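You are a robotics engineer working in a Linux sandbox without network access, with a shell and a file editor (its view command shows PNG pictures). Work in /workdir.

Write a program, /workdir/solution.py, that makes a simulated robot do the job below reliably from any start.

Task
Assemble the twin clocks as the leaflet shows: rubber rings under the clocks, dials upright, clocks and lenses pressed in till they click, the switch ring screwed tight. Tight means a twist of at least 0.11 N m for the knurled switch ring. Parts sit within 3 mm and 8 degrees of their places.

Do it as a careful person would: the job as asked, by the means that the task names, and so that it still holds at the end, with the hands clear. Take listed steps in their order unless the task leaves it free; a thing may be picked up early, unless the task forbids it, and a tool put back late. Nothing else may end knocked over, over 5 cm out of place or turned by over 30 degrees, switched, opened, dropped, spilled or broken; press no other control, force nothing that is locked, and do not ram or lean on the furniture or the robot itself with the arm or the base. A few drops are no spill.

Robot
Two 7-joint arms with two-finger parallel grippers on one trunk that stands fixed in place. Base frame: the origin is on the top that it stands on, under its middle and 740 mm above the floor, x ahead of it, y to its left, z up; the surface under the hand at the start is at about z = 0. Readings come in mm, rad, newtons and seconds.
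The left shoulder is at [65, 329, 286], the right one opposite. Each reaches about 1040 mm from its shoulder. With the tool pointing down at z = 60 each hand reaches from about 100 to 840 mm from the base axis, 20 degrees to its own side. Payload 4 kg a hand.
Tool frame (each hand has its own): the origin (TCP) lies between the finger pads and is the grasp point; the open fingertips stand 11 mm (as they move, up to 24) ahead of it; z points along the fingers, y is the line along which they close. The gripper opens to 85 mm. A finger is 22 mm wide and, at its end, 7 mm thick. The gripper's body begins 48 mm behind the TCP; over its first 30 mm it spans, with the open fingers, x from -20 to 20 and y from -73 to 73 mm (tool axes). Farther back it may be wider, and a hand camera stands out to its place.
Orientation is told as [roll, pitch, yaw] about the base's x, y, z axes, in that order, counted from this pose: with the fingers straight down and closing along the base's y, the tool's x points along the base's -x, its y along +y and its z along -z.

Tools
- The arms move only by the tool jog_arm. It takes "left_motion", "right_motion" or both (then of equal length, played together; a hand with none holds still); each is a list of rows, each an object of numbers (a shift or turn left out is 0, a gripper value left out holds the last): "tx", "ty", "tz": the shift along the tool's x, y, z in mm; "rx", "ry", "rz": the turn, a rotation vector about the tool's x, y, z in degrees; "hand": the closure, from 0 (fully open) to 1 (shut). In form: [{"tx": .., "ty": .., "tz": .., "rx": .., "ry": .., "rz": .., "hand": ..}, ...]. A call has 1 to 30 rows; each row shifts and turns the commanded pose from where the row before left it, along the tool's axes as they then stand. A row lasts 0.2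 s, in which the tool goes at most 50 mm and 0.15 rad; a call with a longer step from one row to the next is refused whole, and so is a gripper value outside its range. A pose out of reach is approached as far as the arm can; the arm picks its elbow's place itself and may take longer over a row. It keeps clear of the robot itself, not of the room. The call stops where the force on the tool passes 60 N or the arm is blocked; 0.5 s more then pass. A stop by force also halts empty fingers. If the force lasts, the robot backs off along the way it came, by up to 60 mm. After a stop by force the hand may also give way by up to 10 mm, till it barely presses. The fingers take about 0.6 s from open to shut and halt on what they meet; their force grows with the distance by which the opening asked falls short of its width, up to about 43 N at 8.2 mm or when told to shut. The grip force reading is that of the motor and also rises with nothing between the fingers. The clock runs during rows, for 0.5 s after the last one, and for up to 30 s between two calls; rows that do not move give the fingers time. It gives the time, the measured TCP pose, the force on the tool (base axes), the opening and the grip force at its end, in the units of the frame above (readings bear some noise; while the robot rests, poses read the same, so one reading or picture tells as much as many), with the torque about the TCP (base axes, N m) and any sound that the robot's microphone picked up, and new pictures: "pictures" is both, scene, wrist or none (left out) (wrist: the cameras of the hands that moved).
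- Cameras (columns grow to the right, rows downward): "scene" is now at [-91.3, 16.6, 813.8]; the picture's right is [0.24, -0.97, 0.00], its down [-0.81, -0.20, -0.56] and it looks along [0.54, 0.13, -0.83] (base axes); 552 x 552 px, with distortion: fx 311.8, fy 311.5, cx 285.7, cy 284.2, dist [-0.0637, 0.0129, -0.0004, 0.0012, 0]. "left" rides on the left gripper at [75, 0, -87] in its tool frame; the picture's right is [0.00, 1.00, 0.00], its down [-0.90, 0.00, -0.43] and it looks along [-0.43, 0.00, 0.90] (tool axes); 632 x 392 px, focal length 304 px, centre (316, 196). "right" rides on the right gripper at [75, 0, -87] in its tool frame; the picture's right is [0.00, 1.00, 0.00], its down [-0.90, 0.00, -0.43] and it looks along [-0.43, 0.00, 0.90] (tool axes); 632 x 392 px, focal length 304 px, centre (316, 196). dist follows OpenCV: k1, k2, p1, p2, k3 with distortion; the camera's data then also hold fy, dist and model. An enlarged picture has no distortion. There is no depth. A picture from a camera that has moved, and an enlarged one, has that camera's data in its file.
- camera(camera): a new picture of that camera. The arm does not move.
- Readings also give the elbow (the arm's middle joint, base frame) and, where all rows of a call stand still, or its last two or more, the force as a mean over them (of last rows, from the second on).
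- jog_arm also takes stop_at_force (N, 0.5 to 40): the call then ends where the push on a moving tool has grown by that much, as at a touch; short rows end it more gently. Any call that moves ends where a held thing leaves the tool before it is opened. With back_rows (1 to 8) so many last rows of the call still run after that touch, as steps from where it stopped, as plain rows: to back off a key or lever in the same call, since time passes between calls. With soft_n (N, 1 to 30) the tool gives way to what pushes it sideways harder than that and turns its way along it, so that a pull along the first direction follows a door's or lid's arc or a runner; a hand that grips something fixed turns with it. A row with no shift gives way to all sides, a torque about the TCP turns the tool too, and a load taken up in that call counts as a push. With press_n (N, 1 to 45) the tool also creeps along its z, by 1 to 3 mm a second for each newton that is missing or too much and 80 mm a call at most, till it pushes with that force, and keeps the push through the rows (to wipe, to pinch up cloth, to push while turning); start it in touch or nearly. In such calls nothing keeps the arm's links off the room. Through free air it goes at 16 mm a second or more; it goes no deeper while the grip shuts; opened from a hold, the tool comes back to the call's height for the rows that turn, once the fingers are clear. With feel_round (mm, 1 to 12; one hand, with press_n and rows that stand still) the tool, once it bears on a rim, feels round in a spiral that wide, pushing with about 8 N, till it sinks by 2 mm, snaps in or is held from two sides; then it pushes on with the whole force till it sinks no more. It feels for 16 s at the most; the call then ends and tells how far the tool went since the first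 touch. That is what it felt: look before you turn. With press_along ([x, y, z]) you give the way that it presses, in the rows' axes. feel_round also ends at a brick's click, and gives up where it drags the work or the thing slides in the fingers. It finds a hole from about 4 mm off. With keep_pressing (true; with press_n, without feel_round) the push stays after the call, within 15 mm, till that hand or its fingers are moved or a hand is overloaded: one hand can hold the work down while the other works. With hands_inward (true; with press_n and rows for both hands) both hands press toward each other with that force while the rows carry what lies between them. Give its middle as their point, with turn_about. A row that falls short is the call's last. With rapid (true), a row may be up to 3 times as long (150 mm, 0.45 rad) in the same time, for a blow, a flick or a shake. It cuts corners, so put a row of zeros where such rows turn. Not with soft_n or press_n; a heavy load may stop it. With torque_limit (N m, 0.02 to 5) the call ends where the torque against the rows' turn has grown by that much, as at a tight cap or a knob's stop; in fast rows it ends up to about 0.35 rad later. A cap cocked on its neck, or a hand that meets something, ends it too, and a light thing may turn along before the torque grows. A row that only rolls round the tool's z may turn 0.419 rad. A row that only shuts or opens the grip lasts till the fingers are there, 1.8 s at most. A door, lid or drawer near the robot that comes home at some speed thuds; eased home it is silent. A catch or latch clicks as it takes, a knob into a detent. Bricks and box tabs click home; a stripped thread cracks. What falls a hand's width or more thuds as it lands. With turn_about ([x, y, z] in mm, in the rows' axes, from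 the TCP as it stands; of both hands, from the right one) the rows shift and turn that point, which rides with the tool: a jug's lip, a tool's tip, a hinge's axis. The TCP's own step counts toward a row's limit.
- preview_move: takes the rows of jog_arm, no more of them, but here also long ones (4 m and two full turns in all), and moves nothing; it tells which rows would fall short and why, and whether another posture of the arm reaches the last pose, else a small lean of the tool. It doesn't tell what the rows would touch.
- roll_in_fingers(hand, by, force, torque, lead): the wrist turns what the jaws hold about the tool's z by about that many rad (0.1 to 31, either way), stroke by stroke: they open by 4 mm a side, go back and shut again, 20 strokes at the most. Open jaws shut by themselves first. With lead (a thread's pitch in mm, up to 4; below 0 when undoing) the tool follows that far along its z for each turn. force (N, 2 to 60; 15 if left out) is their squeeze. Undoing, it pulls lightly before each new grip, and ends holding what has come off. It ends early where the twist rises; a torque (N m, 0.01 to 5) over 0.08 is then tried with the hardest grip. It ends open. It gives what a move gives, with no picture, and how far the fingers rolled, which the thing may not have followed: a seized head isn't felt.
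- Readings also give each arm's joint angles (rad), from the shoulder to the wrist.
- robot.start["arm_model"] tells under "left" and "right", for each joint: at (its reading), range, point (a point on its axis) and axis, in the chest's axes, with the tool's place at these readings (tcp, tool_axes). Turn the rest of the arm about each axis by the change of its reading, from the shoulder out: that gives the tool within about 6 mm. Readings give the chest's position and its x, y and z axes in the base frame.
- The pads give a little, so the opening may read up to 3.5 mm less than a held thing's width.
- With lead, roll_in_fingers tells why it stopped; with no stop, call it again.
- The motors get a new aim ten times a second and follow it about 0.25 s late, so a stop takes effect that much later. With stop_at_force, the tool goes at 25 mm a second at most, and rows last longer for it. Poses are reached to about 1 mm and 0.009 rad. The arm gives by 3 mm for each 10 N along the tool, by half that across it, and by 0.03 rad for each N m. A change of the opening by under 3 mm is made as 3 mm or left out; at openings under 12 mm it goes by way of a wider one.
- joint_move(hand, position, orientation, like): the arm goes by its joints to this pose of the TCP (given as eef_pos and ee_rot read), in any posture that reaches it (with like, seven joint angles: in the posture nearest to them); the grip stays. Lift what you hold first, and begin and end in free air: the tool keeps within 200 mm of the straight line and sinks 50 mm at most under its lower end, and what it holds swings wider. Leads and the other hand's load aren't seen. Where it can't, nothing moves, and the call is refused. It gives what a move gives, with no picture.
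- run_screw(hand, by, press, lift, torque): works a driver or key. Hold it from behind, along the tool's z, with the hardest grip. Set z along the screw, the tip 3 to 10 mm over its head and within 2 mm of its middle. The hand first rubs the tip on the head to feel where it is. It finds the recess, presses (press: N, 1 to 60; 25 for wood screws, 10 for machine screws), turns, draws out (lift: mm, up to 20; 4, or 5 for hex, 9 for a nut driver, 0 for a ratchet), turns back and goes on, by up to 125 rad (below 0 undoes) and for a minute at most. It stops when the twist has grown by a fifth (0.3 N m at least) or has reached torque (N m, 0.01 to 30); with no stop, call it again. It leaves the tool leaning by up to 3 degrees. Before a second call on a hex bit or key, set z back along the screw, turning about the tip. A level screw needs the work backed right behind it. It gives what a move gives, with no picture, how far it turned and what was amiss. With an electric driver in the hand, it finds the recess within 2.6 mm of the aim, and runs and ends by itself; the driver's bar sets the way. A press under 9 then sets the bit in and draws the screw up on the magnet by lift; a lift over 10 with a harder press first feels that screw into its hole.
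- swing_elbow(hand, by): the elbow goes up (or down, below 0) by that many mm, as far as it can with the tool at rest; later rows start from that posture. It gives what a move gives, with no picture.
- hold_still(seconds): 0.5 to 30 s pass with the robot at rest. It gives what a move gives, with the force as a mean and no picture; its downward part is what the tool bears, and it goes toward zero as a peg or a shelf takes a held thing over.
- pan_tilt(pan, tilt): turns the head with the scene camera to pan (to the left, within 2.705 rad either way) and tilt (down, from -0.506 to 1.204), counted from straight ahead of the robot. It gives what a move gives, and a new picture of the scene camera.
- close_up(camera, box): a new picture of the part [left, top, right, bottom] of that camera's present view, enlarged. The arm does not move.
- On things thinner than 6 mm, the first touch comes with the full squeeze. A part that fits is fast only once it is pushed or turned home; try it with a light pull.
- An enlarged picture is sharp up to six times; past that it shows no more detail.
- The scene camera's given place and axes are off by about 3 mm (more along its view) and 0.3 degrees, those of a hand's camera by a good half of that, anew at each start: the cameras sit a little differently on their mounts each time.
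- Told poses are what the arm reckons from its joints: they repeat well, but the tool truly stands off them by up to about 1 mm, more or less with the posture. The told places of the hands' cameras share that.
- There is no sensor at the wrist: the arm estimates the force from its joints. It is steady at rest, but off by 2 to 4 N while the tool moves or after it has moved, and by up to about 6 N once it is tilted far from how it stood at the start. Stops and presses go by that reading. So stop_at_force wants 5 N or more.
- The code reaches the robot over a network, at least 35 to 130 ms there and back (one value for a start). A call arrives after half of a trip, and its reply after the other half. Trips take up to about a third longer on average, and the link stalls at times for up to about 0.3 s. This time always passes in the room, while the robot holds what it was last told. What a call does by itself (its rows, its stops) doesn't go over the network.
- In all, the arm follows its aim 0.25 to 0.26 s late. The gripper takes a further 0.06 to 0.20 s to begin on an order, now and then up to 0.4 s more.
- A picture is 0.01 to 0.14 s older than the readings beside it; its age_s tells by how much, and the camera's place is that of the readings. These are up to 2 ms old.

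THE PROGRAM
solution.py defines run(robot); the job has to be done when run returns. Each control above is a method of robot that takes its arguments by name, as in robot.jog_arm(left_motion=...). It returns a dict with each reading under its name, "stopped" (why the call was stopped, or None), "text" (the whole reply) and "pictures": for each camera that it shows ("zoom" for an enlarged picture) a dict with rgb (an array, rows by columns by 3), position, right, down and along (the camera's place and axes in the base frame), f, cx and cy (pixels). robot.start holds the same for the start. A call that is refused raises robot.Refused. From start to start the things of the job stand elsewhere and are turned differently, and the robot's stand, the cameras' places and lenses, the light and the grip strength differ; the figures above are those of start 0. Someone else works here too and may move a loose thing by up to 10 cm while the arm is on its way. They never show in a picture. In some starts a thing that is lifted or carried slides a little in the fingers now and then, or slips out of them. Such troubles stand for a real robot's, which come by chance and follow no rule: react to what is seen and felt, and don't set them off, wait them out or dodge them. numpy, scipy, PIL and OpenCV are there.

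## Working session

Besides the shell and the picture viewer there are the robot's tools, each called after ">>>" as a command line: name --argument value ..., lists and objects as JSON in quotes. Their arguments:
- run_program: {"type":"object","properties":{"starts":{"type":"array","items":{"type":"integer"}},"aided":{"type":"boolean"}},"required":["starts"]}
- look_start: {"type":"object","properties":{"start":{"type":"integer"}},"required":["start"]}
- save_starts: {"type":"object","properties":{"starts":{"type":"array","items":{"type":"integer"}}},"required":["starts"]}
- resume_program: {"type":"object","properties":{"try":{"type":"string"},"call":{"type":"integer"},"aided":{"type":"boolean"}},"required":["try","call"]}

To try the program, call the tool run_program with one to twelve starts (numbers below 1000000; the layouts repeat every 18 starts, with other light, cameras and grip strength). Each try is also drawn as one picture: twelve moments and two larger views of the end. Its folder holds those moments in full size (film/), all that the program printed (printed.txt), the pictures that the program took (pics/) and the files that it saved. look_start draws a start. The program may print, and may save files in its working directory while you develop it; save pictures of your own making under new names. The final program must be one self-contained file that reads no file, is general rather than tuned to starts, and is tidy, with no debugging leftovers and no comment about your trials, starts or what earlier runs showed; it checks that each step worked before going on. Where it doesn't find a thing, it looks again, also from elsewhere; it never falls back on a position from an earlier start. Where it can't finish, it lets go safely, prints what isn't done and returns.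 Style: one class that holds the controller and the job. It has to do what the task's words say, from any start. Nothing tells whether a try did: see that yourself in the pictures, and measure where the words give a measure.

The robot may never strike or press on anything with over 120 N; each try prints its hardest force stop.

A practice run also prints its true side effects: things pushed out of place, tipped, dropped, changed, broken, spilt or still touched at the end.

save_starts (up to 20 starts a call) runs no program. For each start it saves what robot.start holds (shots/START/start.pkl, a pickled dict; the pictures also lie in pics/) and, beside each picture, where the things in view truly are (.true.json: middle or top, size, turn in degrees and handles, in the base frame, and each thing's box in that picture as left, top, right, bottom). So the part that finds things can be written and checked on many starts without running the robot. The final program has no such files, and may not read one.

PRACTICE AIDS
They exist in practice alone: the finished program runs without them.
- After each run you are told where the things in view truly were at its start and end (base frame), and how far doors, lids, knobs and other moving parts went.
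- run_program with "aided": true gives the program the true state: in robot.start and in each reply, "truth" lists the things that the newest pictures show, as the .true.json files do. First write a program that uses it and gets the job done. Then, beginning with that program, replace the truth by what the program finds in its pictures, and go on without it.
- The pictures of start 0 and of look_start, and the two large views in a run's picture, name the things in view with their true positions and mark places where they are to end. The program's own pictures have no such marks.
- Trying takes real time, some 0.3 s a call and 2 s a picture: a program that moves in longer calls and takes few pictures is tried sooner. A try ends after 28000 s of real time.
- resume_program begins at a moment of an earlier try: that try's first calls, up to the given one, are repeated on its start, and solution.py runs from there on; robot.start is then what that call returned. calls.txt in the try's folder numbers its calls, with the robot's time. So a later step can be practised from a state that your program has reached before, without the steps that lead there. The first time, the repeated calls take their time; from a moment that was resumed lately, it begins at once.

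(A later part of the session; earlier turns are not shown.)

View /workdir/v/scenes1.png

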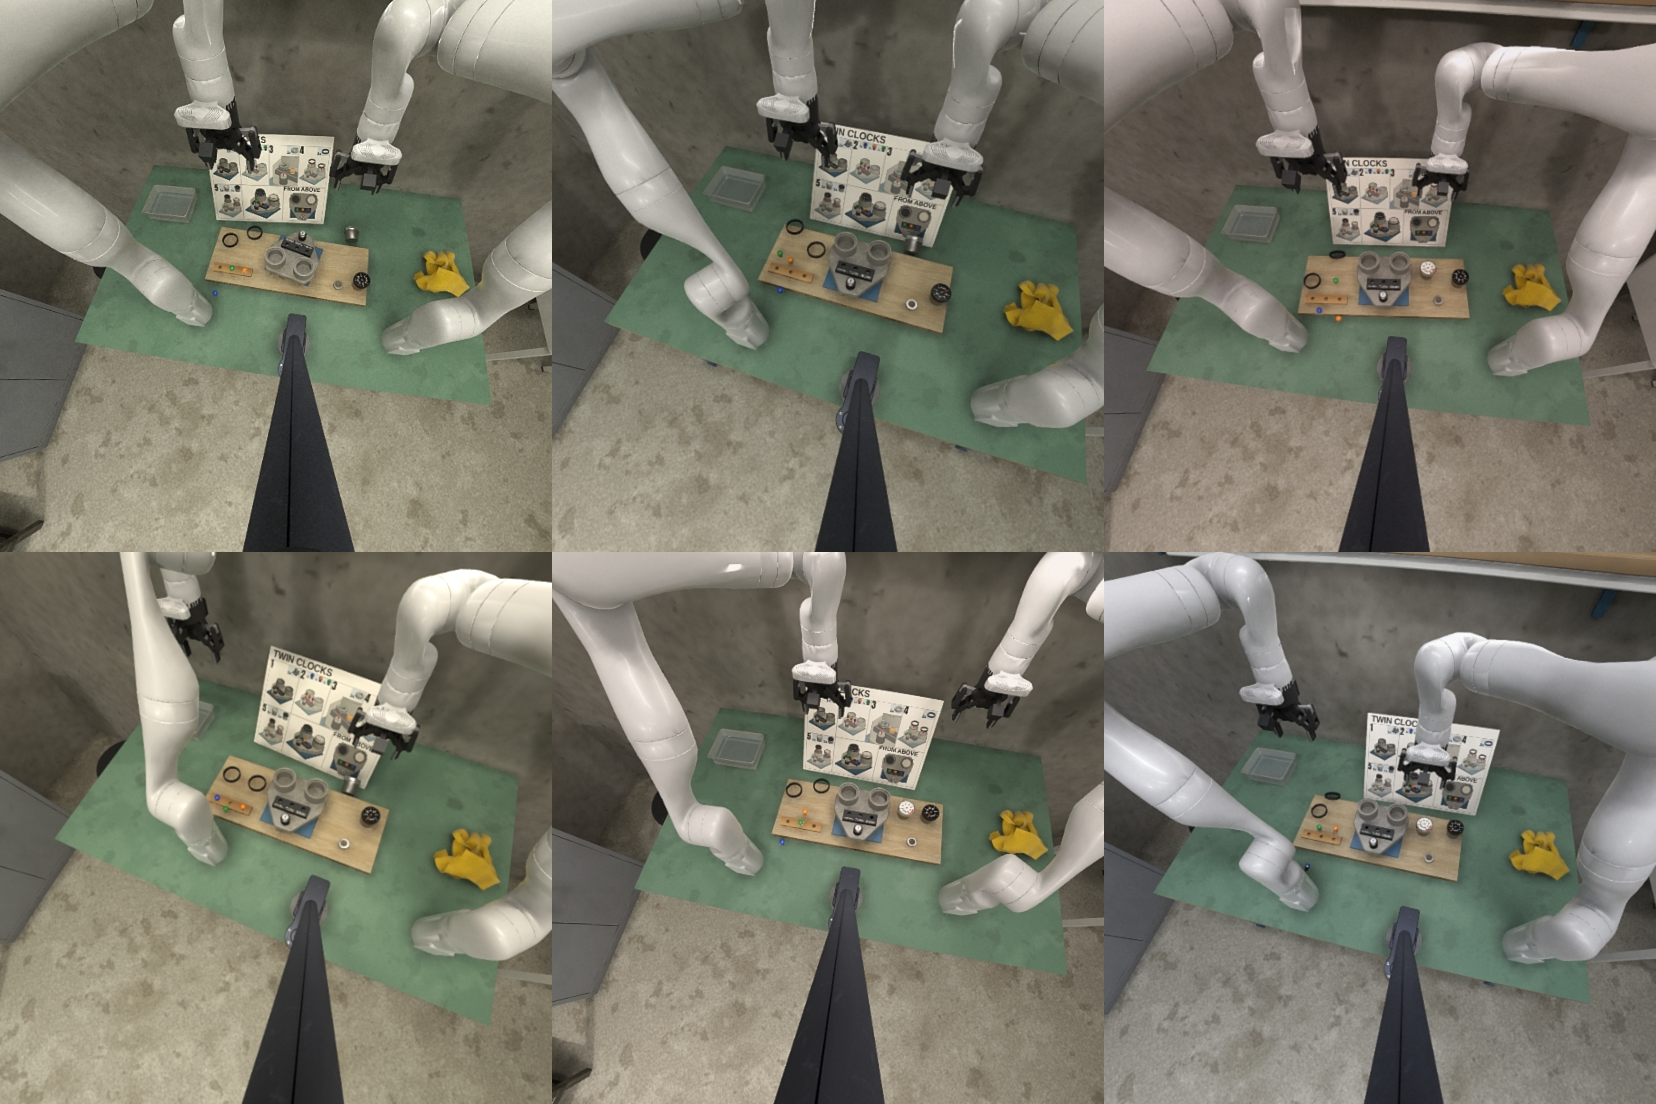

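View /workdir/v/scenes2.png

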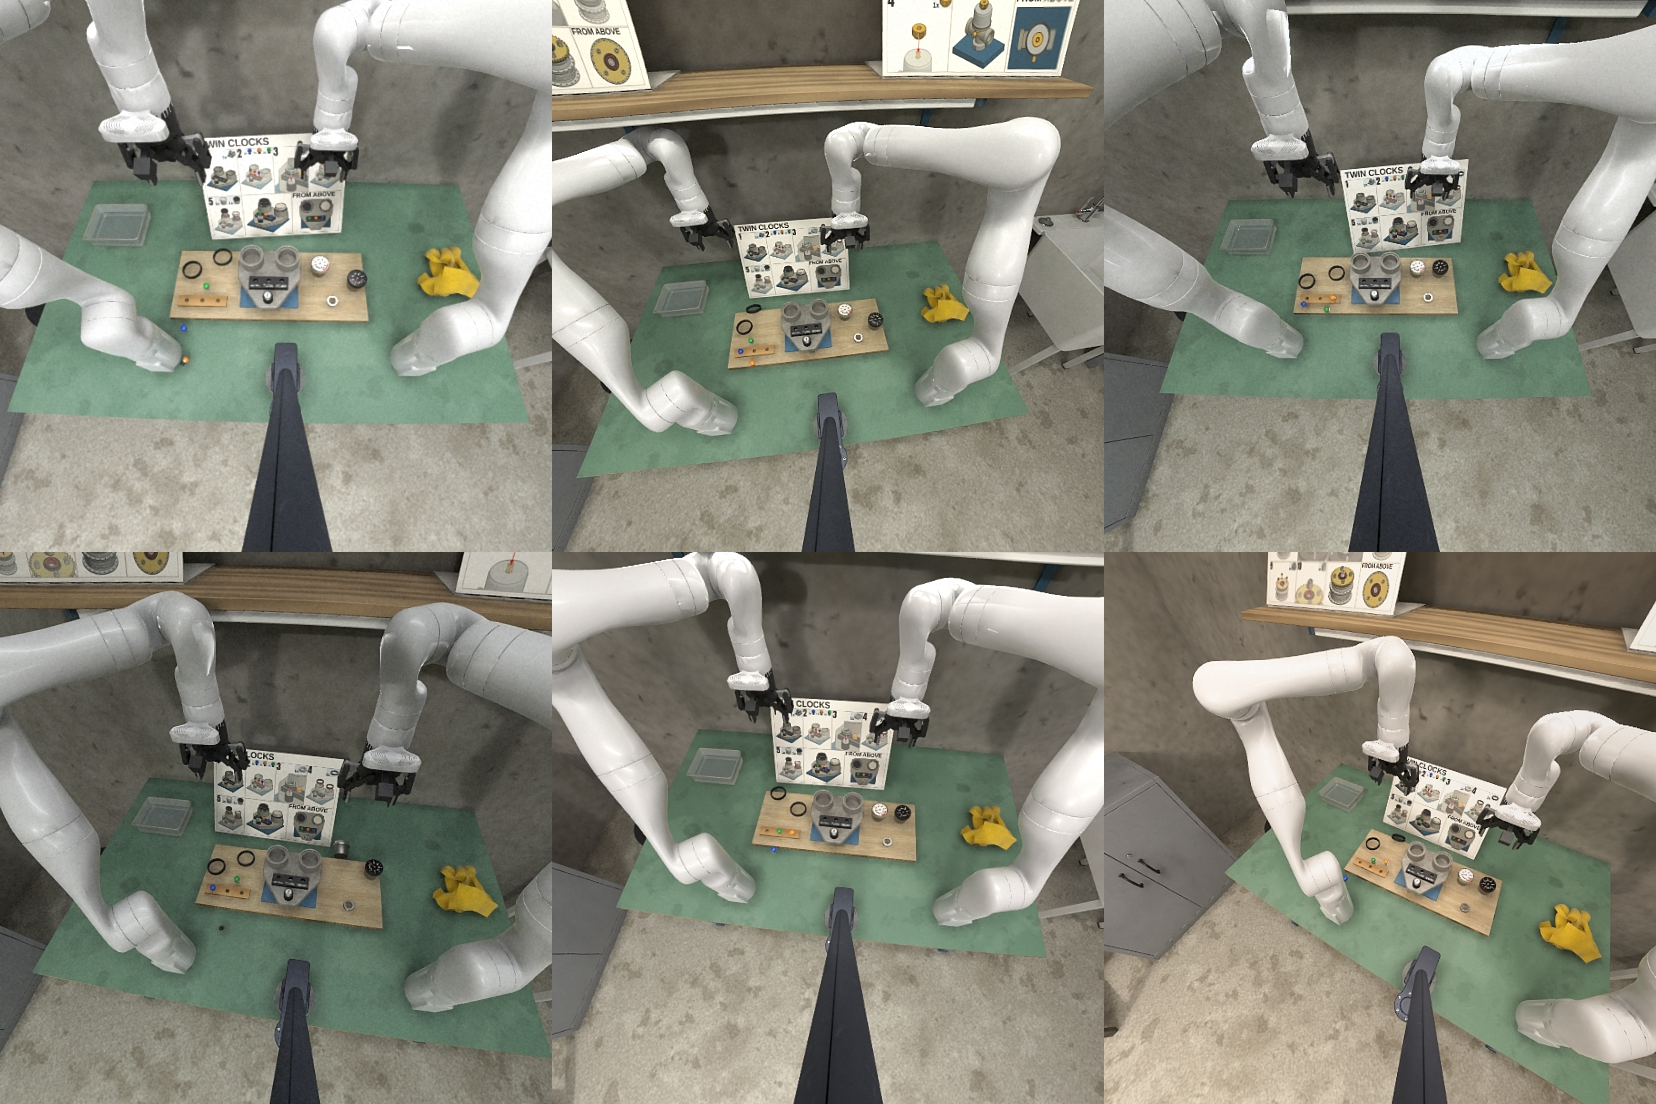

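```bash
cd /workdir; mkdir -p dev; cat > dev/base.py <<'EOF'
import numpy as np, cv2, pickle
from scipy.spatial.transform import Rotation as Rot
R0 = np.diag([-1., 1., -1.])
def Rz(a): return Rot.from_euler('z', a, degrees=True).as_matrix()
def Ry(a): return Rot.from_euler('y', a, degrees=True).as_matrix()
def Rx(a): return Rot.from_euler('x', a, degrees=True).as_matrix()
class B:
    def __init__(s, robot):
        s.r = robot; s.last = robot.start; s.n=0
    def pose(s, h):
        return np.array(s.last[h+'_eef_pos']), Rot.from_euler('xyz', s.last[h+'_ee_rot']).as_matrix() @ R0
    def rows(s, p0, Ra, p, R, step=40, ang=0.13):
        rv = Rot.from_matrix(Ra.T @ R).as_rotvec()
        n = max(1, int(np.ceil(max(np.linalg.norm(p-p0)/step, np.linalg.norm(rv)/ang))))
        out=[]; C=Ra.copy()
        for i in range(n):
            d = C.T @ ((p-p0)/n); w=np.degrees(rv/n)
            out.append(dict(tx=d[0],ty=d[1],tz=d[2],rx=w[0],ry=w[1],rz=w[2]))
            C = C @ Rot.from_rotvec(rv/n).as_matrix()
        return [{k:float(v) for k,v in r.items()} for r in out]
    def go(s, h, p, R=None, hand=None, step=40, **kw):
        p0,Ra = s.pose(h); p=np.array(p,float)
        if R is None: R=Ra
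        rows = s.rows(p0,Ra,p,R,step)
        if hand is not None: rows[0]['hand']=hand
        while rows:
            s.last = s.r.jog_arm(**{h+'_motion':rows[:30]}, **kw); rows=rows[30:]
            if s.last['stopped']: print('stopped', s.last['stopped']); break
        q,Rq=s.pose(h)
        print(h,'go',np.round(p,1),'->',q,'err deg',np.round(np.degrees(Rot.from_matrix(Rq@R.T).as_rotvec()),2),'F',s.last[h+'_contact_force'],'w',s.last[h+'_width'],'q',s.last[h+'_joint angles'])
        return s.last
    def grip(s,h,c):
        s.last=s.r.jog_arm(**{h+'_motion':[{'hand':c}]}); print('grip',c,s.last[h+'_width'],s.last[h+'_finger_force']); return s.last
    def pic(s,c,name=None):
        p=s.r.camera(camera=c)['pictures'][c]
        if name: pickle.dump(p,open(name+'.pkl','wb'))
        return p
    def zoom(s,c,box,name=None):
        r=s.r.close_up(camera=c,box=[int(b) for b in box]); p=r['pictures']['zoom']
        if name: pickle.dump(p,open(name+'.pkl','wb'))
        return p
def proj(p,X):
    d=np.asarray(X,float)-p['position']
    return np.stack([p['cx']+p['f']*(d@p['right'])/(d@p['along']), p['cy']+p['f']*(d@p['down'])/(d@p['along'])],-1)
EOF
cat > dev/e1.py <<'EOF'
def run(robot):
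    b=B(robot)
    print([m for m in dir(robot) if not m.startswith('_')])
    print(robot.start['truth'])
    r=b.go('right',[330,-200,330]); print(r['text']); print(r.keys())
    b.go('left',[330,480,340])
    b.pic('scene')
    for box in [(210,155,360,290),(210,170,290,230),(280,170,360,240),(210,215,290,280),(280,220,360,290),(225,260,320,350)]:
        p=b.zoom('scene',box); print({k:(v.shape if k=='rgb' else v) for k,v in p.items()})
    b.go('left',[330,150,220],R0)
    b.pic('left')
    b.zoom('left',(200,0,432,200))
    b.go('left',[260,150,200],Ry(20)@R0)
    b.pic('left')
    b.zoom('left',(200,50,432,250))
    b.go('left',[330,340,140],Ry(0)@R0)
    b.pic('left')
EOF
cat dev/base.py dev/e1.py > solution.py
```

```text
(no output)
```

>>> run_program --starts '[0]' --aided true

```text
start 0: the program ran to its end; ended at 9 s after 17 calls; force stops 0; side effects: none; picture: runs/002_start0/film.png
truly, at the start (base frame, mm): clock housing middle [319.0, 150.0, 59.0], turned -90.0 degrees; rubber mounting ring middle [411.0, 402.0, 24.0], turned 107.0 degrees; rubber mounting ring middle [361.0, 293.0, 24.0], turned -90.0 degrees; green lamp lens middle [261.0, 340.0, 30.0], turned -90.0 degrees; orange lamp lens middle [326.0, 361.0, 30.0], turned 124.0 degrees; blue lamp lens middle [149.0, 379.0, 12.0], turned -105.0 degrees; black speedometer middle [345.0, -94.0, 42.0], turned -141.0 degrees; white rev counter middle [366.0, 5.0, 42.0], turned -115.0 degrees; knurled switch ring middle [266.0, -30.0, 23.0], turned -90.0 degrees; clocks leaflet middle [580.0, 183.0, 133.0], turned -88.0 degrees; clock parts board middle [321.0, 150.0, 13.0], turned -90.0 degrees; water tub middle [516.0, 650.0, 28.0], turned -90.0 degrees
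truly, at the end (base frame, mm): clock housing middle [319.0, 150.0, 59.0], turned -90.0 degrees; rubber mounting ring middle [411.0, 402.0, 24.0], turned 107.0 degrees; rubber mounting ring middle [361.0, 293.0, 24.0], turned -90.0 degrees; green lamp lens middle [261.0, 340.0, 30.0], turned -90.0 degrees; orange lamp lens middle [326.0, 361.0, 30.0], turned 124.0 degrees; blue lamp lens middle [149.0, 379.0, 12.0], turned -105.0 degrees; black speedometer middle [345.0, -94.0, 42.0], turned -141.0 degrees; white rev counter middle [366.0, 5.0, 42.0], turned -115.0 degrees; knurled switch ring middle [266.0, -30.0, 23.0], turned -90.0 degrees; clock parts board middle [321.0, 150.0, 13.0], turned -90.0 degrees; clocks leaflet middle [580.0, 183.0, 133.0], turned -88.0 degrees; yellow duster middle [359.0, -393.0, 22.0], its own corners [[418.0, -370.0, 5.0], [465.0, -434.0, 17.0], [309.0, -335.0, 43.0], [354.0, -303.0, 1.0]], 20% lying open; water tub middle [516.0, 650.0, 28.0], turned -90.0 degrees
ce', 'left_moment', 'left_width', 'left_finger_force', 'left_joint angles', 'left_elbow', 'right_eef_pos', 'right_ee_rot', 'right_contact_force', 'right_moment', 'right_width', 'right_finger_force', 'right_joint angles', 'right_elbow', "right joints allow a turn about the tool's z of", 'chest position', 'chest axes', 'head pan, tilt', 'truth', 'pictures'])
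left go [330. 480. 340.] -> [329.1 479.8 340.6] err deg [-0.23 -0.23  0.  ] F [-0.1, -1.0, -1.0] w 85.3 q [1.606, -0.874, 1.0, 1.778, 0.737, 1.847, 2.566]
{'position': array([-91.3,  16.7, 813.8]), 'right': array([ 0.2354, -0.9719,  0.    ]), 'down': array([-0.8084, -0.1958, -0.5551]), 'along': array([ 0.5395,  0.1307, -0.8318]), 'f': 1131.4, 'cx': 278.9, 'cy': 503.4, 'age_s': 0.117, 'rgb': (552, 552, 3)}
{'position': array([-91.3,  16.7, 813.8]), 'right': array([ 0.2354, -0.9719,  0.    ]), 'down': array([-0.8084, -0.1958, -0.5551]), 'along': array([ 0.5395,  0.1307, -0.8318]), 'f': 2126.0, 'cx': 522.9, 'cy': 855.7, 'age_s': 0.12, 'rgb': (552, 552, 3)}
{'position': array([-91.3,  16.7, 813.8]), 'right': array([ 0.2354, -0.9719,  0.    ]), 'down': array([-0.8084, -0.1958, -0.5551]), 'along': array([ 0.5395,  0.1307, -0.8318]), 'f': 2128.4, 'cx': 39.5, 'cy': 821.4, 'age_s': 0.123, 'rgb': (552, 552, 3)}
{'position': array([-91.3,  16.7, 813.8]), 'right': array([ 0.2354, -0.9719,  0.    ]), 'down': array([-0.8084, -0.1958, -0.5551]), 'along': array([ 0.5395,  0.1307, -0.8318]), 'f': 2138.0, 'cx': 522.7, 'cy': 529.3, 'age_s': 0.123, 'rgb': (552, 552, 3)}
{'position': array([-91.3,  16.7, 813.8]), 'right': array([ 0.2354, -0.9719,  0.    ]), 'down': array([-0.8084, -0.1958, -0.5551]), 'along': array([ 0.5395,  0.1307, -0.8318]), 'f': 2140.4, 'cx': 39.1, 'cy': 477.6, 'age_s': 0.103, 'rgb': (552, 552, 3)}
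{'position': array([-91.3,  16.7, 813.8]), 'right': array([ 0.2354, -0.9719,  0.    ]), 'down': array([-0.8084, -0.1958, -0.5551]), 'along': array([ 0.5395,  0.1307, -0.8318]), 'f': 1801.5, 'cx': 353.1, 'cy': 154.5, 'age_s': 0.126, 'rgb': (552, 552, 3)}
left go [330. 150. 220.] -> [329.8 150.7 218.2] err deg [ 0.52  0.17 -0.  ] F [-0.3, -0.2, 1.2] w 85.3 q [2.615, -0.522, 1.627, 2.032, 0.578, 1.155, 1.902]
left go [260. 150. 200.] -> [260.5 149.6 200.6] err deg [-0.27 -0.18 -0.07] F [0.4, -0.2, 2.0] w 85.3 q [2.69, -0.698, 1.679, 2.021, 0.415, 1.26, 1.927]
left go [330. 340. 140.] -> [329.7 340.4 138.9] err deg [ 0.    0.4  -0.11] F [-1.6, 0.3, -1.7] w 85.3 q [2.014, -0.712, 1.581, 2.325, 0.866, 1.025, 2.159]
```

```bash
cd /workdir; ls -R runs/002_start0; cut -c1-600 runs/002_start0/printed.txt | head -40; cat runs/002_start0/calls.txt | cut -c1-200
```

```text
runs/002_start0:
calls.txt
film
film.png
pics
printed.txt
solution.py

runs/002_start0/film:
00_0s.png
01_0s.png
02_3s.png
03_3s.png
04_3s.png
05_3s.png
06_9s.png
07_9s.png
08_9s.png
09_9s.png
10_9s.png
11_9s.png

runs/002_start0/pics:
000_left.json
000_left.png
000_right.json
000_right.png
000_scene.json
000_scene.png
003_scene.json
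003_scene.png
004_zoom.json
004_zoom.png
005_zoom.json
005_zoom.png
006_zoom.json
006_zoom.png
007_zoom.json
007_zoom.png
008_zoom.json
008_zoom.png
009_zoom.json
009_zoom.png
011_left.json
011_left.png
012_zoom.json
012_zoom.png
014_left.json
014_left.png
015_zoom.json
015_zoom.png
018_left.json
018_left.png
['Refused', 'start']
[{'name': 'clock housing', 'centre': [319.0, 150.0, 59.0], 'size': [183.0, 180.0, 82.0], 'yaw': -90.0, 'tilt': 0, 'foot_top_z': [18.0, 100.0]}, {'name': 'rubber mounting ring', 'centre': [411.0, 402.0, 24.0], 'size': [59.0, 59.0, 11.0], 'yaw': 107.0, 'tilt': 0, 'foot_top_z': [18.0, 29.0]}, {'name': 'rubber mounting ring', 'centre': [361.0, 293.0, 24.0], 'size': [59.0, 59.0, 11.0], 'yaw': -90.0, 'tilt': 0, 'foot_top_z': [18.0, 29.0]}, {'name': 'green lamp lens', 'centre': [261.0, 340.0, 30.0], 'size': [18.0, 18.0, 24.0], 'yaw': -90.0, 'tilt': 0, 'foot_top_z': [18.0, 42.0]}, {'name': 'orange lam
right go [ 330. -200.  330.] -> [ 330.2 -200.3  330. ] err deg [0.11 0.   0.  ] F [0.0, 1.8, -0.7] w 85.3 q [0.555, -0.023, 0.112, 1.806, 0.002, 1.356, 2.697]
clock: 1.9
left_eef_pos: [367.9, 399.1, 346.4]
left_ee_rot: [0.002, 0.002, -0.002]
left_contact_force: [0.1, 0.1, 0.2]
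left_moment: [-0.01, 0.0, 0.03]
left_width: 85.3
left_finger_force: 0.1
left_joint angles: [1.85, -0.798, 1.072, 1.744, 0.7, 1.792, 2.382]
left_elbow: [150.1, 613.0, 584.0]
right_eef_pos: [330.2, -200.3, 330.0]
right_ee_rot: [0.002, 0.0, 0.0]
right_contact_force: [0.0, 1.8, -0.7]
right_moment: [-0.44, 0.09, 0.11]
right_width: 85.3
right_finger_force: 0.1
right_joint angles: [0.555, -0.023, 0.112, 1.806, 0.002, 1.356, 2.697]
right_elbow: [56.0, -339.0, 707.0]
right joints allow a turn about the tool's z of: [5.76, -0.349]
chest position: [0.2, -0.1, 285.6]
chest axes: [[1.0, -0.0001, 0.0], [0.0001, 1.0, 0.0], [0.0, 0.0, 1.0]]
head pan, tilt: [0.237, 0.983]
dict_keys(['stopped', 'text', 'clock', 'left_eef_pos', 'left_ee_rot', 'left_contact_force', 'left_moment', 'left_width', 'left_finger_force', 'left_joint angles', 'left_elbow', 'right_eef_pos', 'right_ee_rot', 'right_contact_force', 'right_moment', 'right_width', 'right_finger_force', 'right_joint angles', 'right_elbow', "right joints allow a turn about the tool's z of", 'chest position', 'chest axes', 'head pan, tilt', 'truth', 'pictures'])
left go [330. 480. 340.] -> [329.1 479.8 340.6] err deg [-0.23 -0.23  0.  ] F [-0.1, -1.0, -1.0] w 85.3 q [1.606, -0.874, 1.0, 1.778, 0.737, 1.847, 2.566]
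{'position': array([-91.3,  16.7, 813.8]), 'right': array([ 0.2354, -0.9719,  0.    ]), 'down': array([-0.8084, -0.1958, -0.5551]), 'along': array([ 0.5395,  0.1307, -0.8318]), 'f': 1131.4, 'cx': 278.9, 'cy': 503.4, 'age_s': 0.117, 'rgb': (552, 552, 3)}
{'position': array([-91.3,  16.7, 813.8]), 'right': array([ 0.2354, -0.9719,  0.    ]), 'down': array([-0.8084, -0.1958, -0.5551]), 'along': array([ 0.5395,  0.1307, -0.8318]), 'f': 2126.0, 'cx': 522.9, 'cy': 855.7, 'age_s': 0.12, 'rgb': (552, 552, 3)}
{'position': array([-91.3,  16.7, 813.8]), 'right': array([ 0.2354, -0.9719,  0.    ]), 'down': array([-0.8084, -0.1958, -0.5551]), 'along': array([ 0.5395,  0.1307, -0.8318]), 'f': 2128.4, 'cx': 39.5, 'cy': 821.4, 'age_s': 0.123, 'rgb': (552, 552, 3)}
{'position': array([-91.3,  16.7, 813.8]), 'right': array([ 0.2354, -0.9719,  0.    ]), 'down': array([-0.8084, -0.1958, -0.5551]), 'along': array([ 0.5395,  0.1307, -0.8318]), 'f': 2138.0, 'cx': 522.7, 'cy': 529.3, 'age_s': 0.123, 'rgb': (552, 552, 3)}
{'position': array([-91.3,  16.7, 813.8]), 'right': array([ 0.2354, -0.9719,  0.    ]), 'down': array([-0.8084, -0.1958, -0.5551]), 'along': array([ 0.5395,  0.1307, -0.8318]), 'f': 2140.4, 'cx': 39.1, 'cy': 477.6, 'age_s': 0.103, 'rgb': (552, 552, 3)}
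{'position': array([-91.3,  16.7, 813.8]), 'right': array([ 0.2354, -0.9719,  0.    ]), 'down': array([-0.8084, -0.1958, -0.5551]), 'along': array([ 0.5395,  0.1307, -0.8318]), 'f': 1801.5, 'cx': 353.1, 'cy': 154.5, 'age_s': 0.126, 'rgb': (552, 552, 3)}
left go [330. 150. 220.] -> [329.8 150.7 218.2] err deg [ 0.52  0.17 -0.  ] F [-0.3, -0.2, 1.2] w 85.3 q [2.615, -0.522, 1.627, 2.032, 0.578, 1.155, 1.902]
left go [260. 150. 200.] -> [260.5 149.6 200.6] err deg [-0.27 -0.18 -0.07] F [0.4, -0.2, 2.0] w 85.3 q [2.69, -0.698, 1.679, 2.021, 0.415, 1.26, 1.927]
left go [330. 340. 140.] -> [329.7 340.4 138.9] err deg [ 0.    0.4  -0.11] F [-1.6, 0.3, -1.7] w 85.3 q [2.014, -0.712, 1.581, 2.325, 0.866, 1.025, 2.159]
1 1.9 s jog_arm
2 3.1 s jog_arm
3 3.1 s camera
4 3.2 s close_up
5 3.3 s close_up
6 3.4 s close_up
7 3.5 s close_up
8 3.5 s close_up
9 3.6 s close_up
10 6.0 s jog_arm
11 6.1 s camera
12 6.1 s close_up
13 7.3 s jog_arm
14 7.4 s camera
15 7.5 s close_up
16 9.2 s jog_arm
17 9.3 s camera
```

View /workdir/runs/002_start0/film.png

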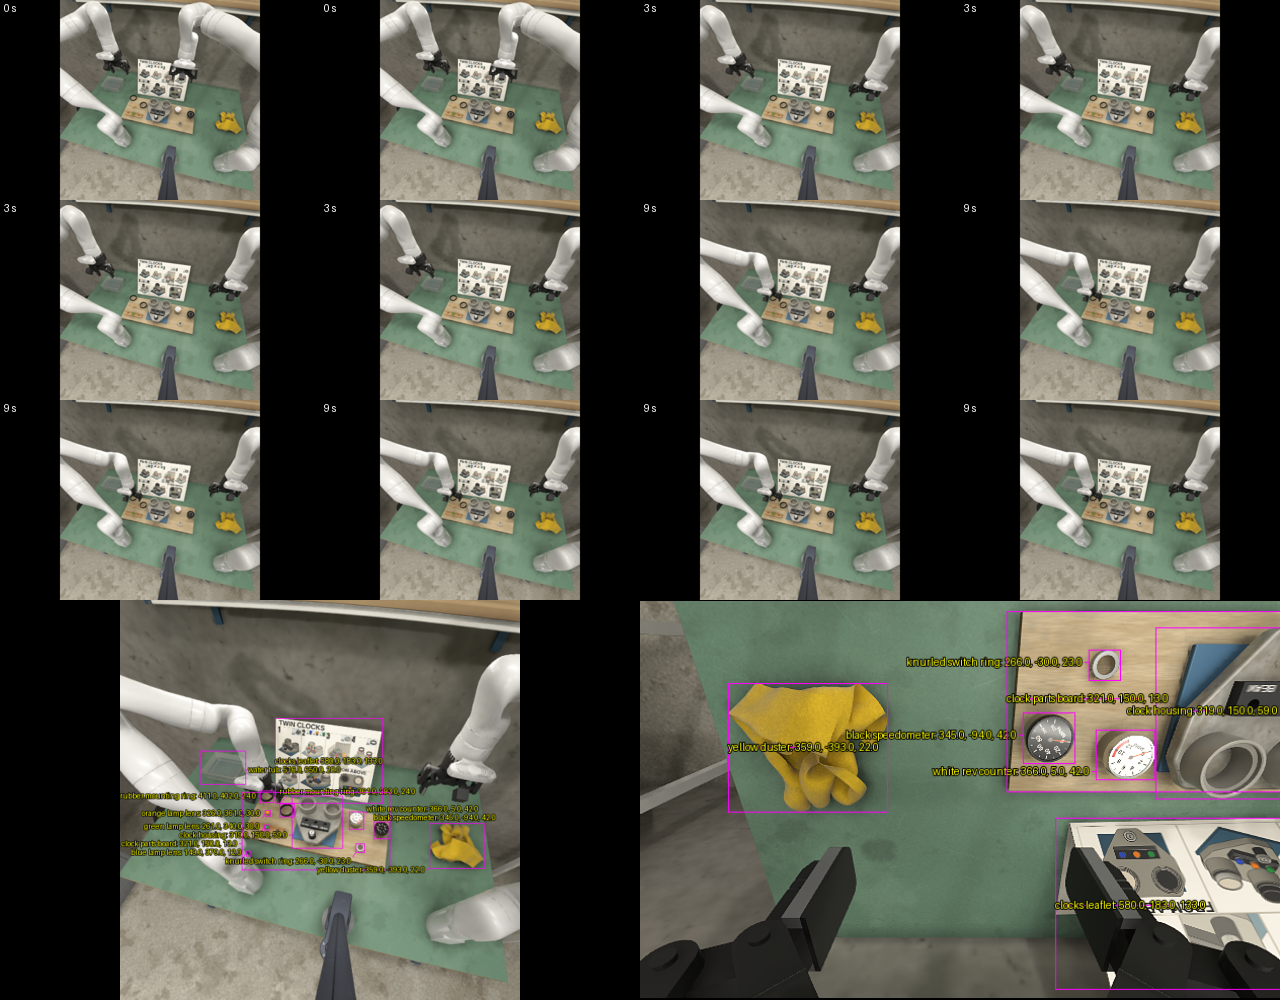

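```bash
cd /workdir; cat > dev/mont.py <<'EOF'
import sys
from PIL import Image
out,cols=sys.argv[1],int(sys.argv[2]); ims=[Image.open(f).convert('RGB') for f in sys.argv[3:]]
w=max(i.width for i in ims);h=max(i.height for i in ims)
W=Image.new('RGB',(w*cols,h*((len(ims)+cols-1)//cols)))
for k,i in enumerate(ims): W.paste(i,(w*(k%cols),h*(k//cols)))
W.save(out)
EOF
python3 dev/mont.py v/a.png 3 runs/002_start0/pics/00[4-9]_zoom.png;python3 dev/mont.py v/b.png 3 runs/002_start0/pics/01*.png
```

```text
(no output)
```

View /workdir/v/a.png

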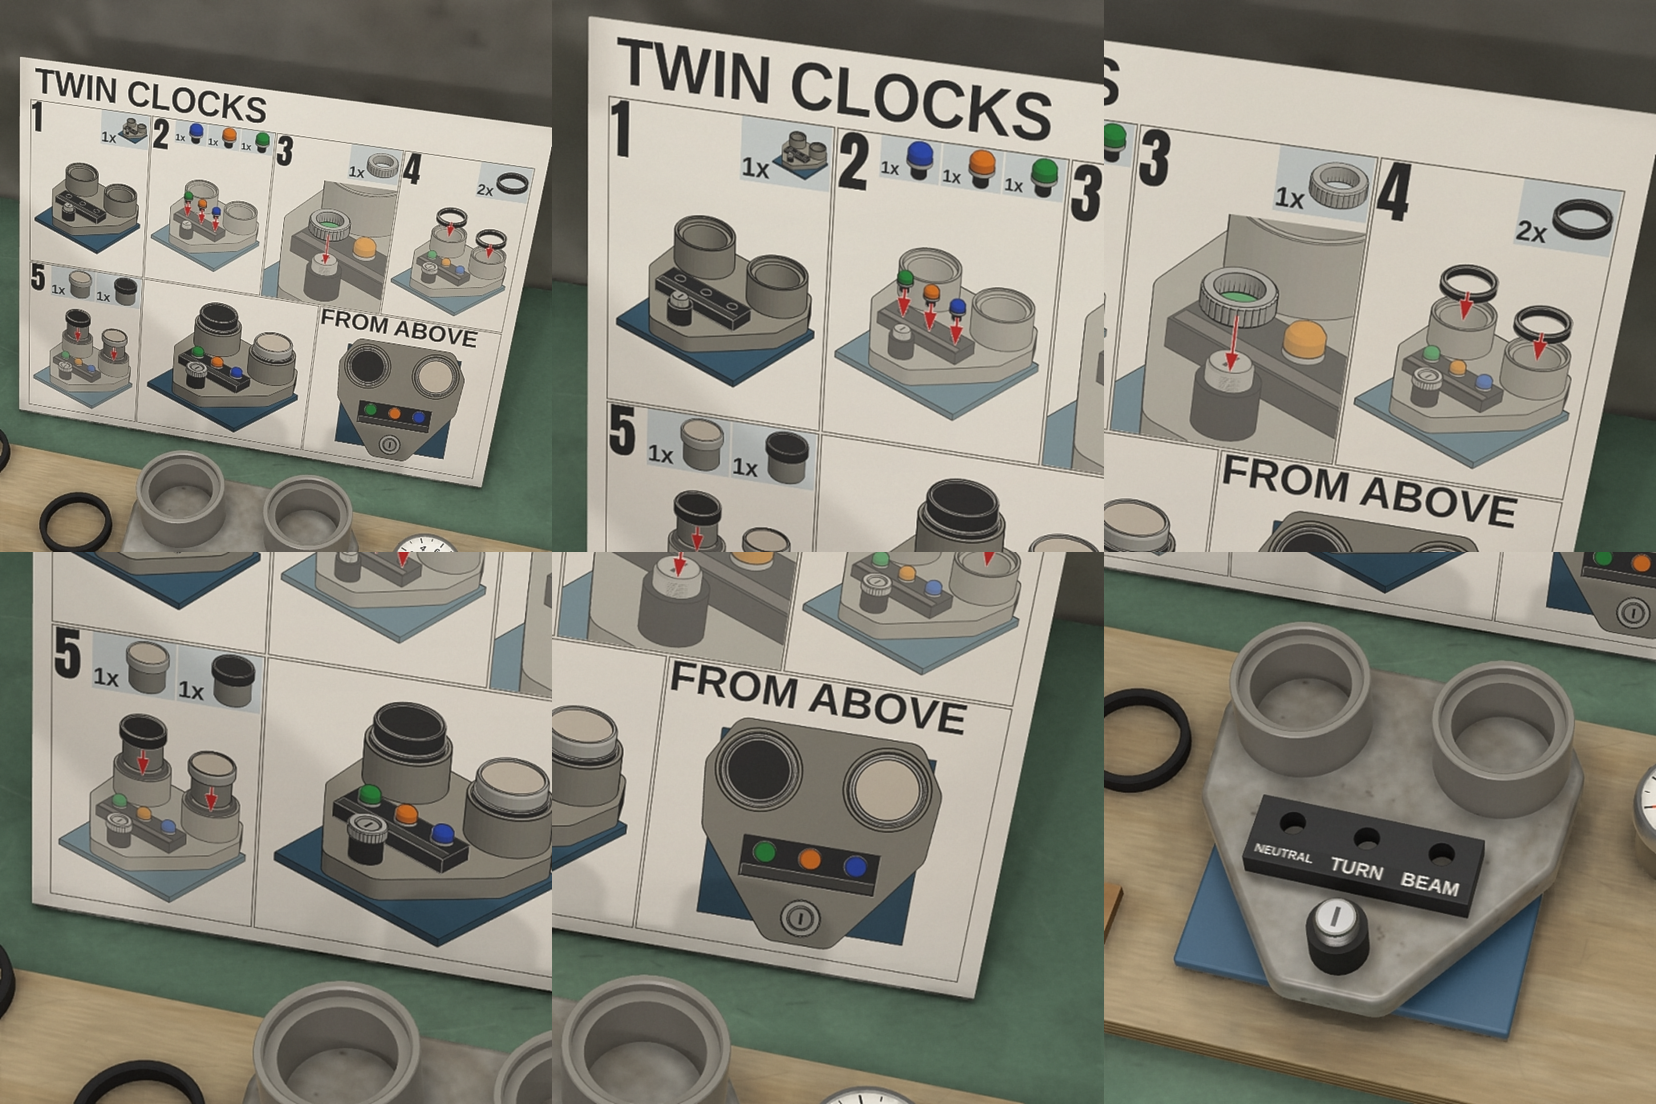

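View /workdir/v/b.png

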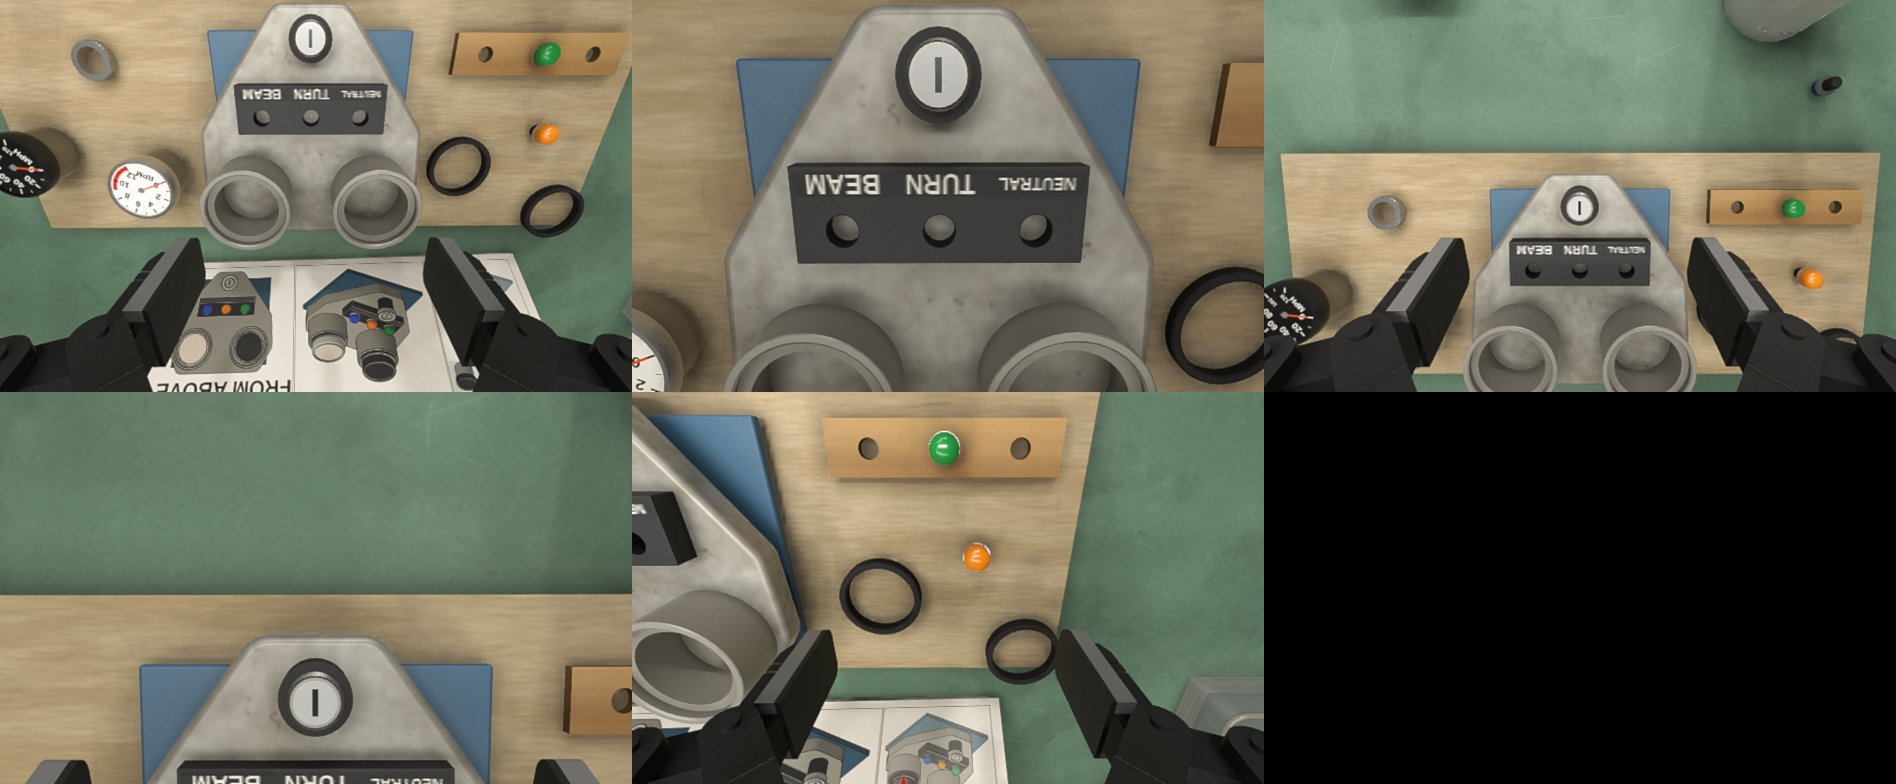

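```bash
cd /workdir; cat >> dev/base.py <<'EOF'
CAMP=np.array([75.,0,-87]); 
_a=np.radians(25.46)
CAMR=np.array([[0,1,0],[-np.cos(_a),0,-np.sin(_a)],[-np.sin(_a),0,np.cos(_a)]]).T
def view(target,dist,yaw,pitch):
    """tool pose with camera axis on target; pitch>0 tilts the camera axis toward vertical (25.5 = straight down)"""
    R=Rz(yaw)@Ry(pitch)@R0
    c=np.array(target,float)-dist*(R@CAMR[:,2])
    return c-R@CAMP,R
def zoom_at(b,h,X,rad,name=None):
    p,R=b.pose(h); C=R@CAMR; c=p+R@CAMP
    d=C.T@(np.array(X,float)-c); u=316+304*d[0]/d[2]; v=196+304*d[1]/d[2]; r=304*rad/d[2]
    r=max(r,33)
    return b.zoom(h,(max(0,u-r*1.6),max(0,v-r),min(632,u+r*1.6),min(392,v+r)),name)
def jm(b,h,p,R,like=None):
    kw={} if like is None else {'like':like}
    try:
        b.last=b.r.joint_move(hand=h,position=[float(x) for x in p],orientation=[float(x) for x in Rot.from_matrix(R@R0.T).as_euler('xyz')],**kw)
        print('jm',h,np.round(p,1),b.last[h+'_eef_pos'],b.last[h+'_joint angles'],b.last[h+'_elbow'],b.last['stopped'],b.last['clock'])
        return True
    except b.r.Refused as e:
        print('refused',e); return False
EOF
cat > dev/e2.py <<'EOF'
def run(robot):
    b=B(robot)
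    b.go('right',[330,-250,330],R0)
    p,R=view([319,150,80],230,0,25.46)
    b.go('left',p,R)
    for i in range(3):
        r=robot.hold_still(seconds=0.5); print(r['left_eef_pos'],r['left_ee_rot'],r['left_contact_force'])
    r=robot.jog_arm(left_motion=[{}]); print(r['left_eef_pos'],r['left_ee_rot'])
    b.last=r
    for yaw,pitch in [(0,25),(-60,0),(-120,0),(-180,0),(-180,25)]:
        p,R=view([319,150,80],230,yaw,pitch)
        b.go('left',p,R); b.last=robot.hold_still(seconds=0.5)
        zoom_at(b,'left',[373,200,95],42)
        zoom_at(b,'left',[373,100,95],42)
        zoom_at(b,'left',[285,150,70],50)
    # low views
    p,R=view([261,340,32],170,-180,0); b.go('left',p+[0,0,100],R)
    p,R=view([261,340,32],170,-180,-40); b.go('left',p,R); b.last=robot.hold_still(seconds=0.5)
    b.pic('left')
    zoom_at(b,'left',[261,340,32],15); zoom_at(b,'left',[326,361,32],15); zoom_at(b,'left',[149,379,12],15)
    zoom_at(b,'left',[361,293,24],35)
    print(robot.preview_move(left_motion=[{'tx':100,'rz':200}])['text'])
EOF
cat dev/base.py dev/e2.py > solution.py
```

```text
(no output)
```

>>> run_program --starts '[0]' --aided true

```text
start 0: the program crashed; ended at 27 s after 37 calls; force stops 0; side effects: none; picture: runs/003_start0/film.png
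truly, at the start (base frame, mm): clock housing middle [319.0, 150.0, 59.0], turned -90.0 degrees; rubber mounting ring middle [411.0, 402.0, 24.0], turned 107.0 degrees; rubber mounting ring middle [361.0, 293.0, 24.0], turned -90.0 degrees; green lamp lens middle [261.0, 340.0, 30.0], turned -90.0 degrees; orange lamp lens middle [326.0, 361.0, 30.0], turned 124.0 degrees; blue lamp lens middle [149.0, 379.0, 12.0], turned -105.0 degrees; black speedometer middle [345.0, -94.0, 42.0], turned -141.0 degrees; white rev counter middle [366.0, 5.0, 42.0], turned -115.0 degrees; knurled switch ring middle [266.0, -30.0, 23.0], turned -90.0 degrees; clocks leaflet middle [580.0, 183.0, 133.0], turned -88.0 degrees; clock parts board middle [321.0, 150.0, 13.0], turned -90.0 degrees; water tub middle [516.0, 650.0, 28.0], turned -90.0 degrees
truly, at the end (base frame, mm): clock housing middle [319.0, 150.0, 59.0], turned -90.0 degrees; rubber mounting ring middle [411.0, 402.0, 24.0], turned 107.0 degrees; rubber mounting ring middle [361.0, 293.0, 24.0], turned -90.0 degrees; green lamp lens middle [261.0, 340.0, 30.0], turned -90.0 degrees; orange lamp lens middle [326.0, 361.0, 30.0], turned 124.0 degrees; blue lamp lens middle [149.0, 379.0, 12.0], turned -105.0 degrees; black speedometer middle [345.0, -94.0, 42.0], turned -141.0 degrees; white rev counter middle [366.0, 5.0, 42.0], turned -115.0 degrees; knurled switch ring middle [266.0, -30.0, 23.0], turned -90.0 degrees; clock parts board middle [321.0, 150.0, 13.0], turned -90.0 degrees; clocks leaflet middle [580.0, 183.0, 133.0], turned -88.0 degrees; yellow duster middle [359.0, -393.0, 22.0], its own corners [[418.0, -370.0, 5.0], [465.0, -434.0, 17.0], [309.0, -335.0, 43.0], [354.0, -303.0, 1.0]], 20%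 lying open
49.9 199.4] err deg [-0.   -0.02 -0.11] F [0.3, 1.1, -0.5] w 85.3 q [2.768, -0.949, 1.721, 1.703, 0.548, 1.536, 1.972]
[349.6, 149.9, 199.4] [0.0, 0.444, -0.002] [0.2, 1.1, -0.4]
[349.6, 149.9, 199.4] [0.0, 0.444, -0.002] [0.3, 1.1, -0.4]
[349.6, 149.9, 199.4] [0.0, 0.444, -0.002] [0.2, 1.0, -0.5]
[349.6, 149.9, 199.4] [0.0, 0.444, -0.002]
left go [348.4 150.  199.4] -> [348.5 149.8 199.3] err deg [ 0.21 -0.08 -0.21] F [0.6, 1.3, -1.0] w 85.3 q [2.768, -0.942, 1.719, 1.712, 0.55, 1.531, 1.967]
left go [307.1 170.7 200.7] -> [307.4 170.9 200.4] err deg [-0.31 -0.04  0.18] F [-1.4, -0.7, 1.2] w 85.3 q [2.637, -0.92, 1.257, 2.154, 0.869, 1.436, 2.477]
left go [330.9 170.7 200.7] -> [327.9 170.  200.3] err deg [0.15 0.05 5.06] F [-2.1, 0.8, 0.1] w 85.3 q [2.932, -1.405, 0.88, 2.096, 1.026, 2.051, 3.063]
left go [342.9 150.  200.7] -> [326.7 170.  200.3] err deg [ 0.23 -0.14 65.18] F [-1.5, 1.0, -0.5] w 85.3 q [2.934, -1.401, 0.881, 2.098, 1.023, 2.049, 3.058]
left go [289.6 150.  199.4] -> [325.  169.7 200.3] err deg [-13.96  21.69  63.12] F [-1.1, 0.8, -1.1] w 85.3 q [2.939, -1.398, 0.88, 2.107, 1.023, 2.049, 3.063]
left go [259.1 340.  198.5] -> [324.  170.6 200.3] err deg [ 3.00e-02 -6.20e-01  6.38e+01] F [-0.6, 0.8, -0.2] w 85.3 q [2.939, -1.398, 0.878, 2.112, 1.019, 2.047, 3.065]
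left go [302.3 340.   84.2] -> [322.5 171.3 199.3] err deg [ 22.24 -36.35  61.  ] F [-0.8, 0.6, -0.8] w 85.3 q [2.937, -1.398, 0.878, 2.117, 1.018, 2.046, 3.061]
Traceback (most recent call last):
  File "solution.py", line 85, in run
    zoom_at(b,'left',[261,340,32],15); zoom_at(b,'left',[326,361,32],15); zoom_at(b,'left',[149,379,12],15)
                                       ~~~~~~~^^^^^^^^^^^^^^^^^^^^^^^^^^
  File "solution.py", line 57, in zoom_at
    return b.zoom(h,(max(0,u-r*1.6),max(0,v-r),min(632,u+r*1.6),min(392,v+r)),name)
           ~~~~~~^^^^^^^^^^^^^^^^^^^^^^^^^^^^^^^^^^^^^^^^^^^^^^^^^^^^^^^^^^^^^^^^^^
  File "solution.py", line 39, in zoom
    r=s.r.close_up(camera=c,box=[int(b) for b in box]); p=r['pictures']['zoom']
Refused: -84 is not a number from 0 to 392
```

```bash
cd /workdir; cat > dev/e2.py <<'EOF'
def run(robot):
    b=B(robot)
    b.go('right',[330,-250,330],R0)
    for yaw,pitch in [(0,25),(60,0),(120,0),(180,0),(180,25),(240,0)]:
        p,R=view([319,150,80],230,yaw,pitch)
        b.go('left',p,R)
        zoom_at(b,'left',[373,200,95],42)
        zoom_at(b,'left',[373,100,95],42)
        zoom_at(b,'left',[275,150,70],55)
    r=robot.preview_move(left_motion=[{'tx':100,'rz':-200}]); print(r)
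    r=robot.preview_move(left_motion=[{'tx':10,'rz':20},{'tz':-700}]); print(r['text'])
    r=robot.preview_move(left_motion=[{'tx':10,'rz':20}]); print(r['text'])
    p,R=view([261,340,32],170,180,0); b.go('left',p+[0,0,100],R)
    p,R=view([300,350,32],200,180,-40); b.go('left',p,R)
    b.pic('left')
    zoom_at(b,'left',[261,340,32],15); zoom_at(b,'left',[326,361,32],15)
    zoom_at(b,'left',[361,293,24],35)
    p,R=view([149,379,12],200,90,0); b.go('left',p+[0,0,100],R)
    for yaw,pitch in [(0,25),(-30,0),(-70,-10)]:
        p,R=view([366,5,60],200,yaw,pitch)
        b.go('right',p,R)
        zoom_at(b,'right',[366,5,50],40)
        zoom_at(b,'right',[345,-94,50],40)
    for yaw,pitch in [(-70,-20),(0,25)]:
        p,R=view([266,-30,24],170,yaw,pitch)
        b.go('right',p,R)
        zoom_at(b,'right',[266,-30,24],20)
EOF
cat dev/base.py dev/e2.py > solution.py
```

```text
(no output)
```

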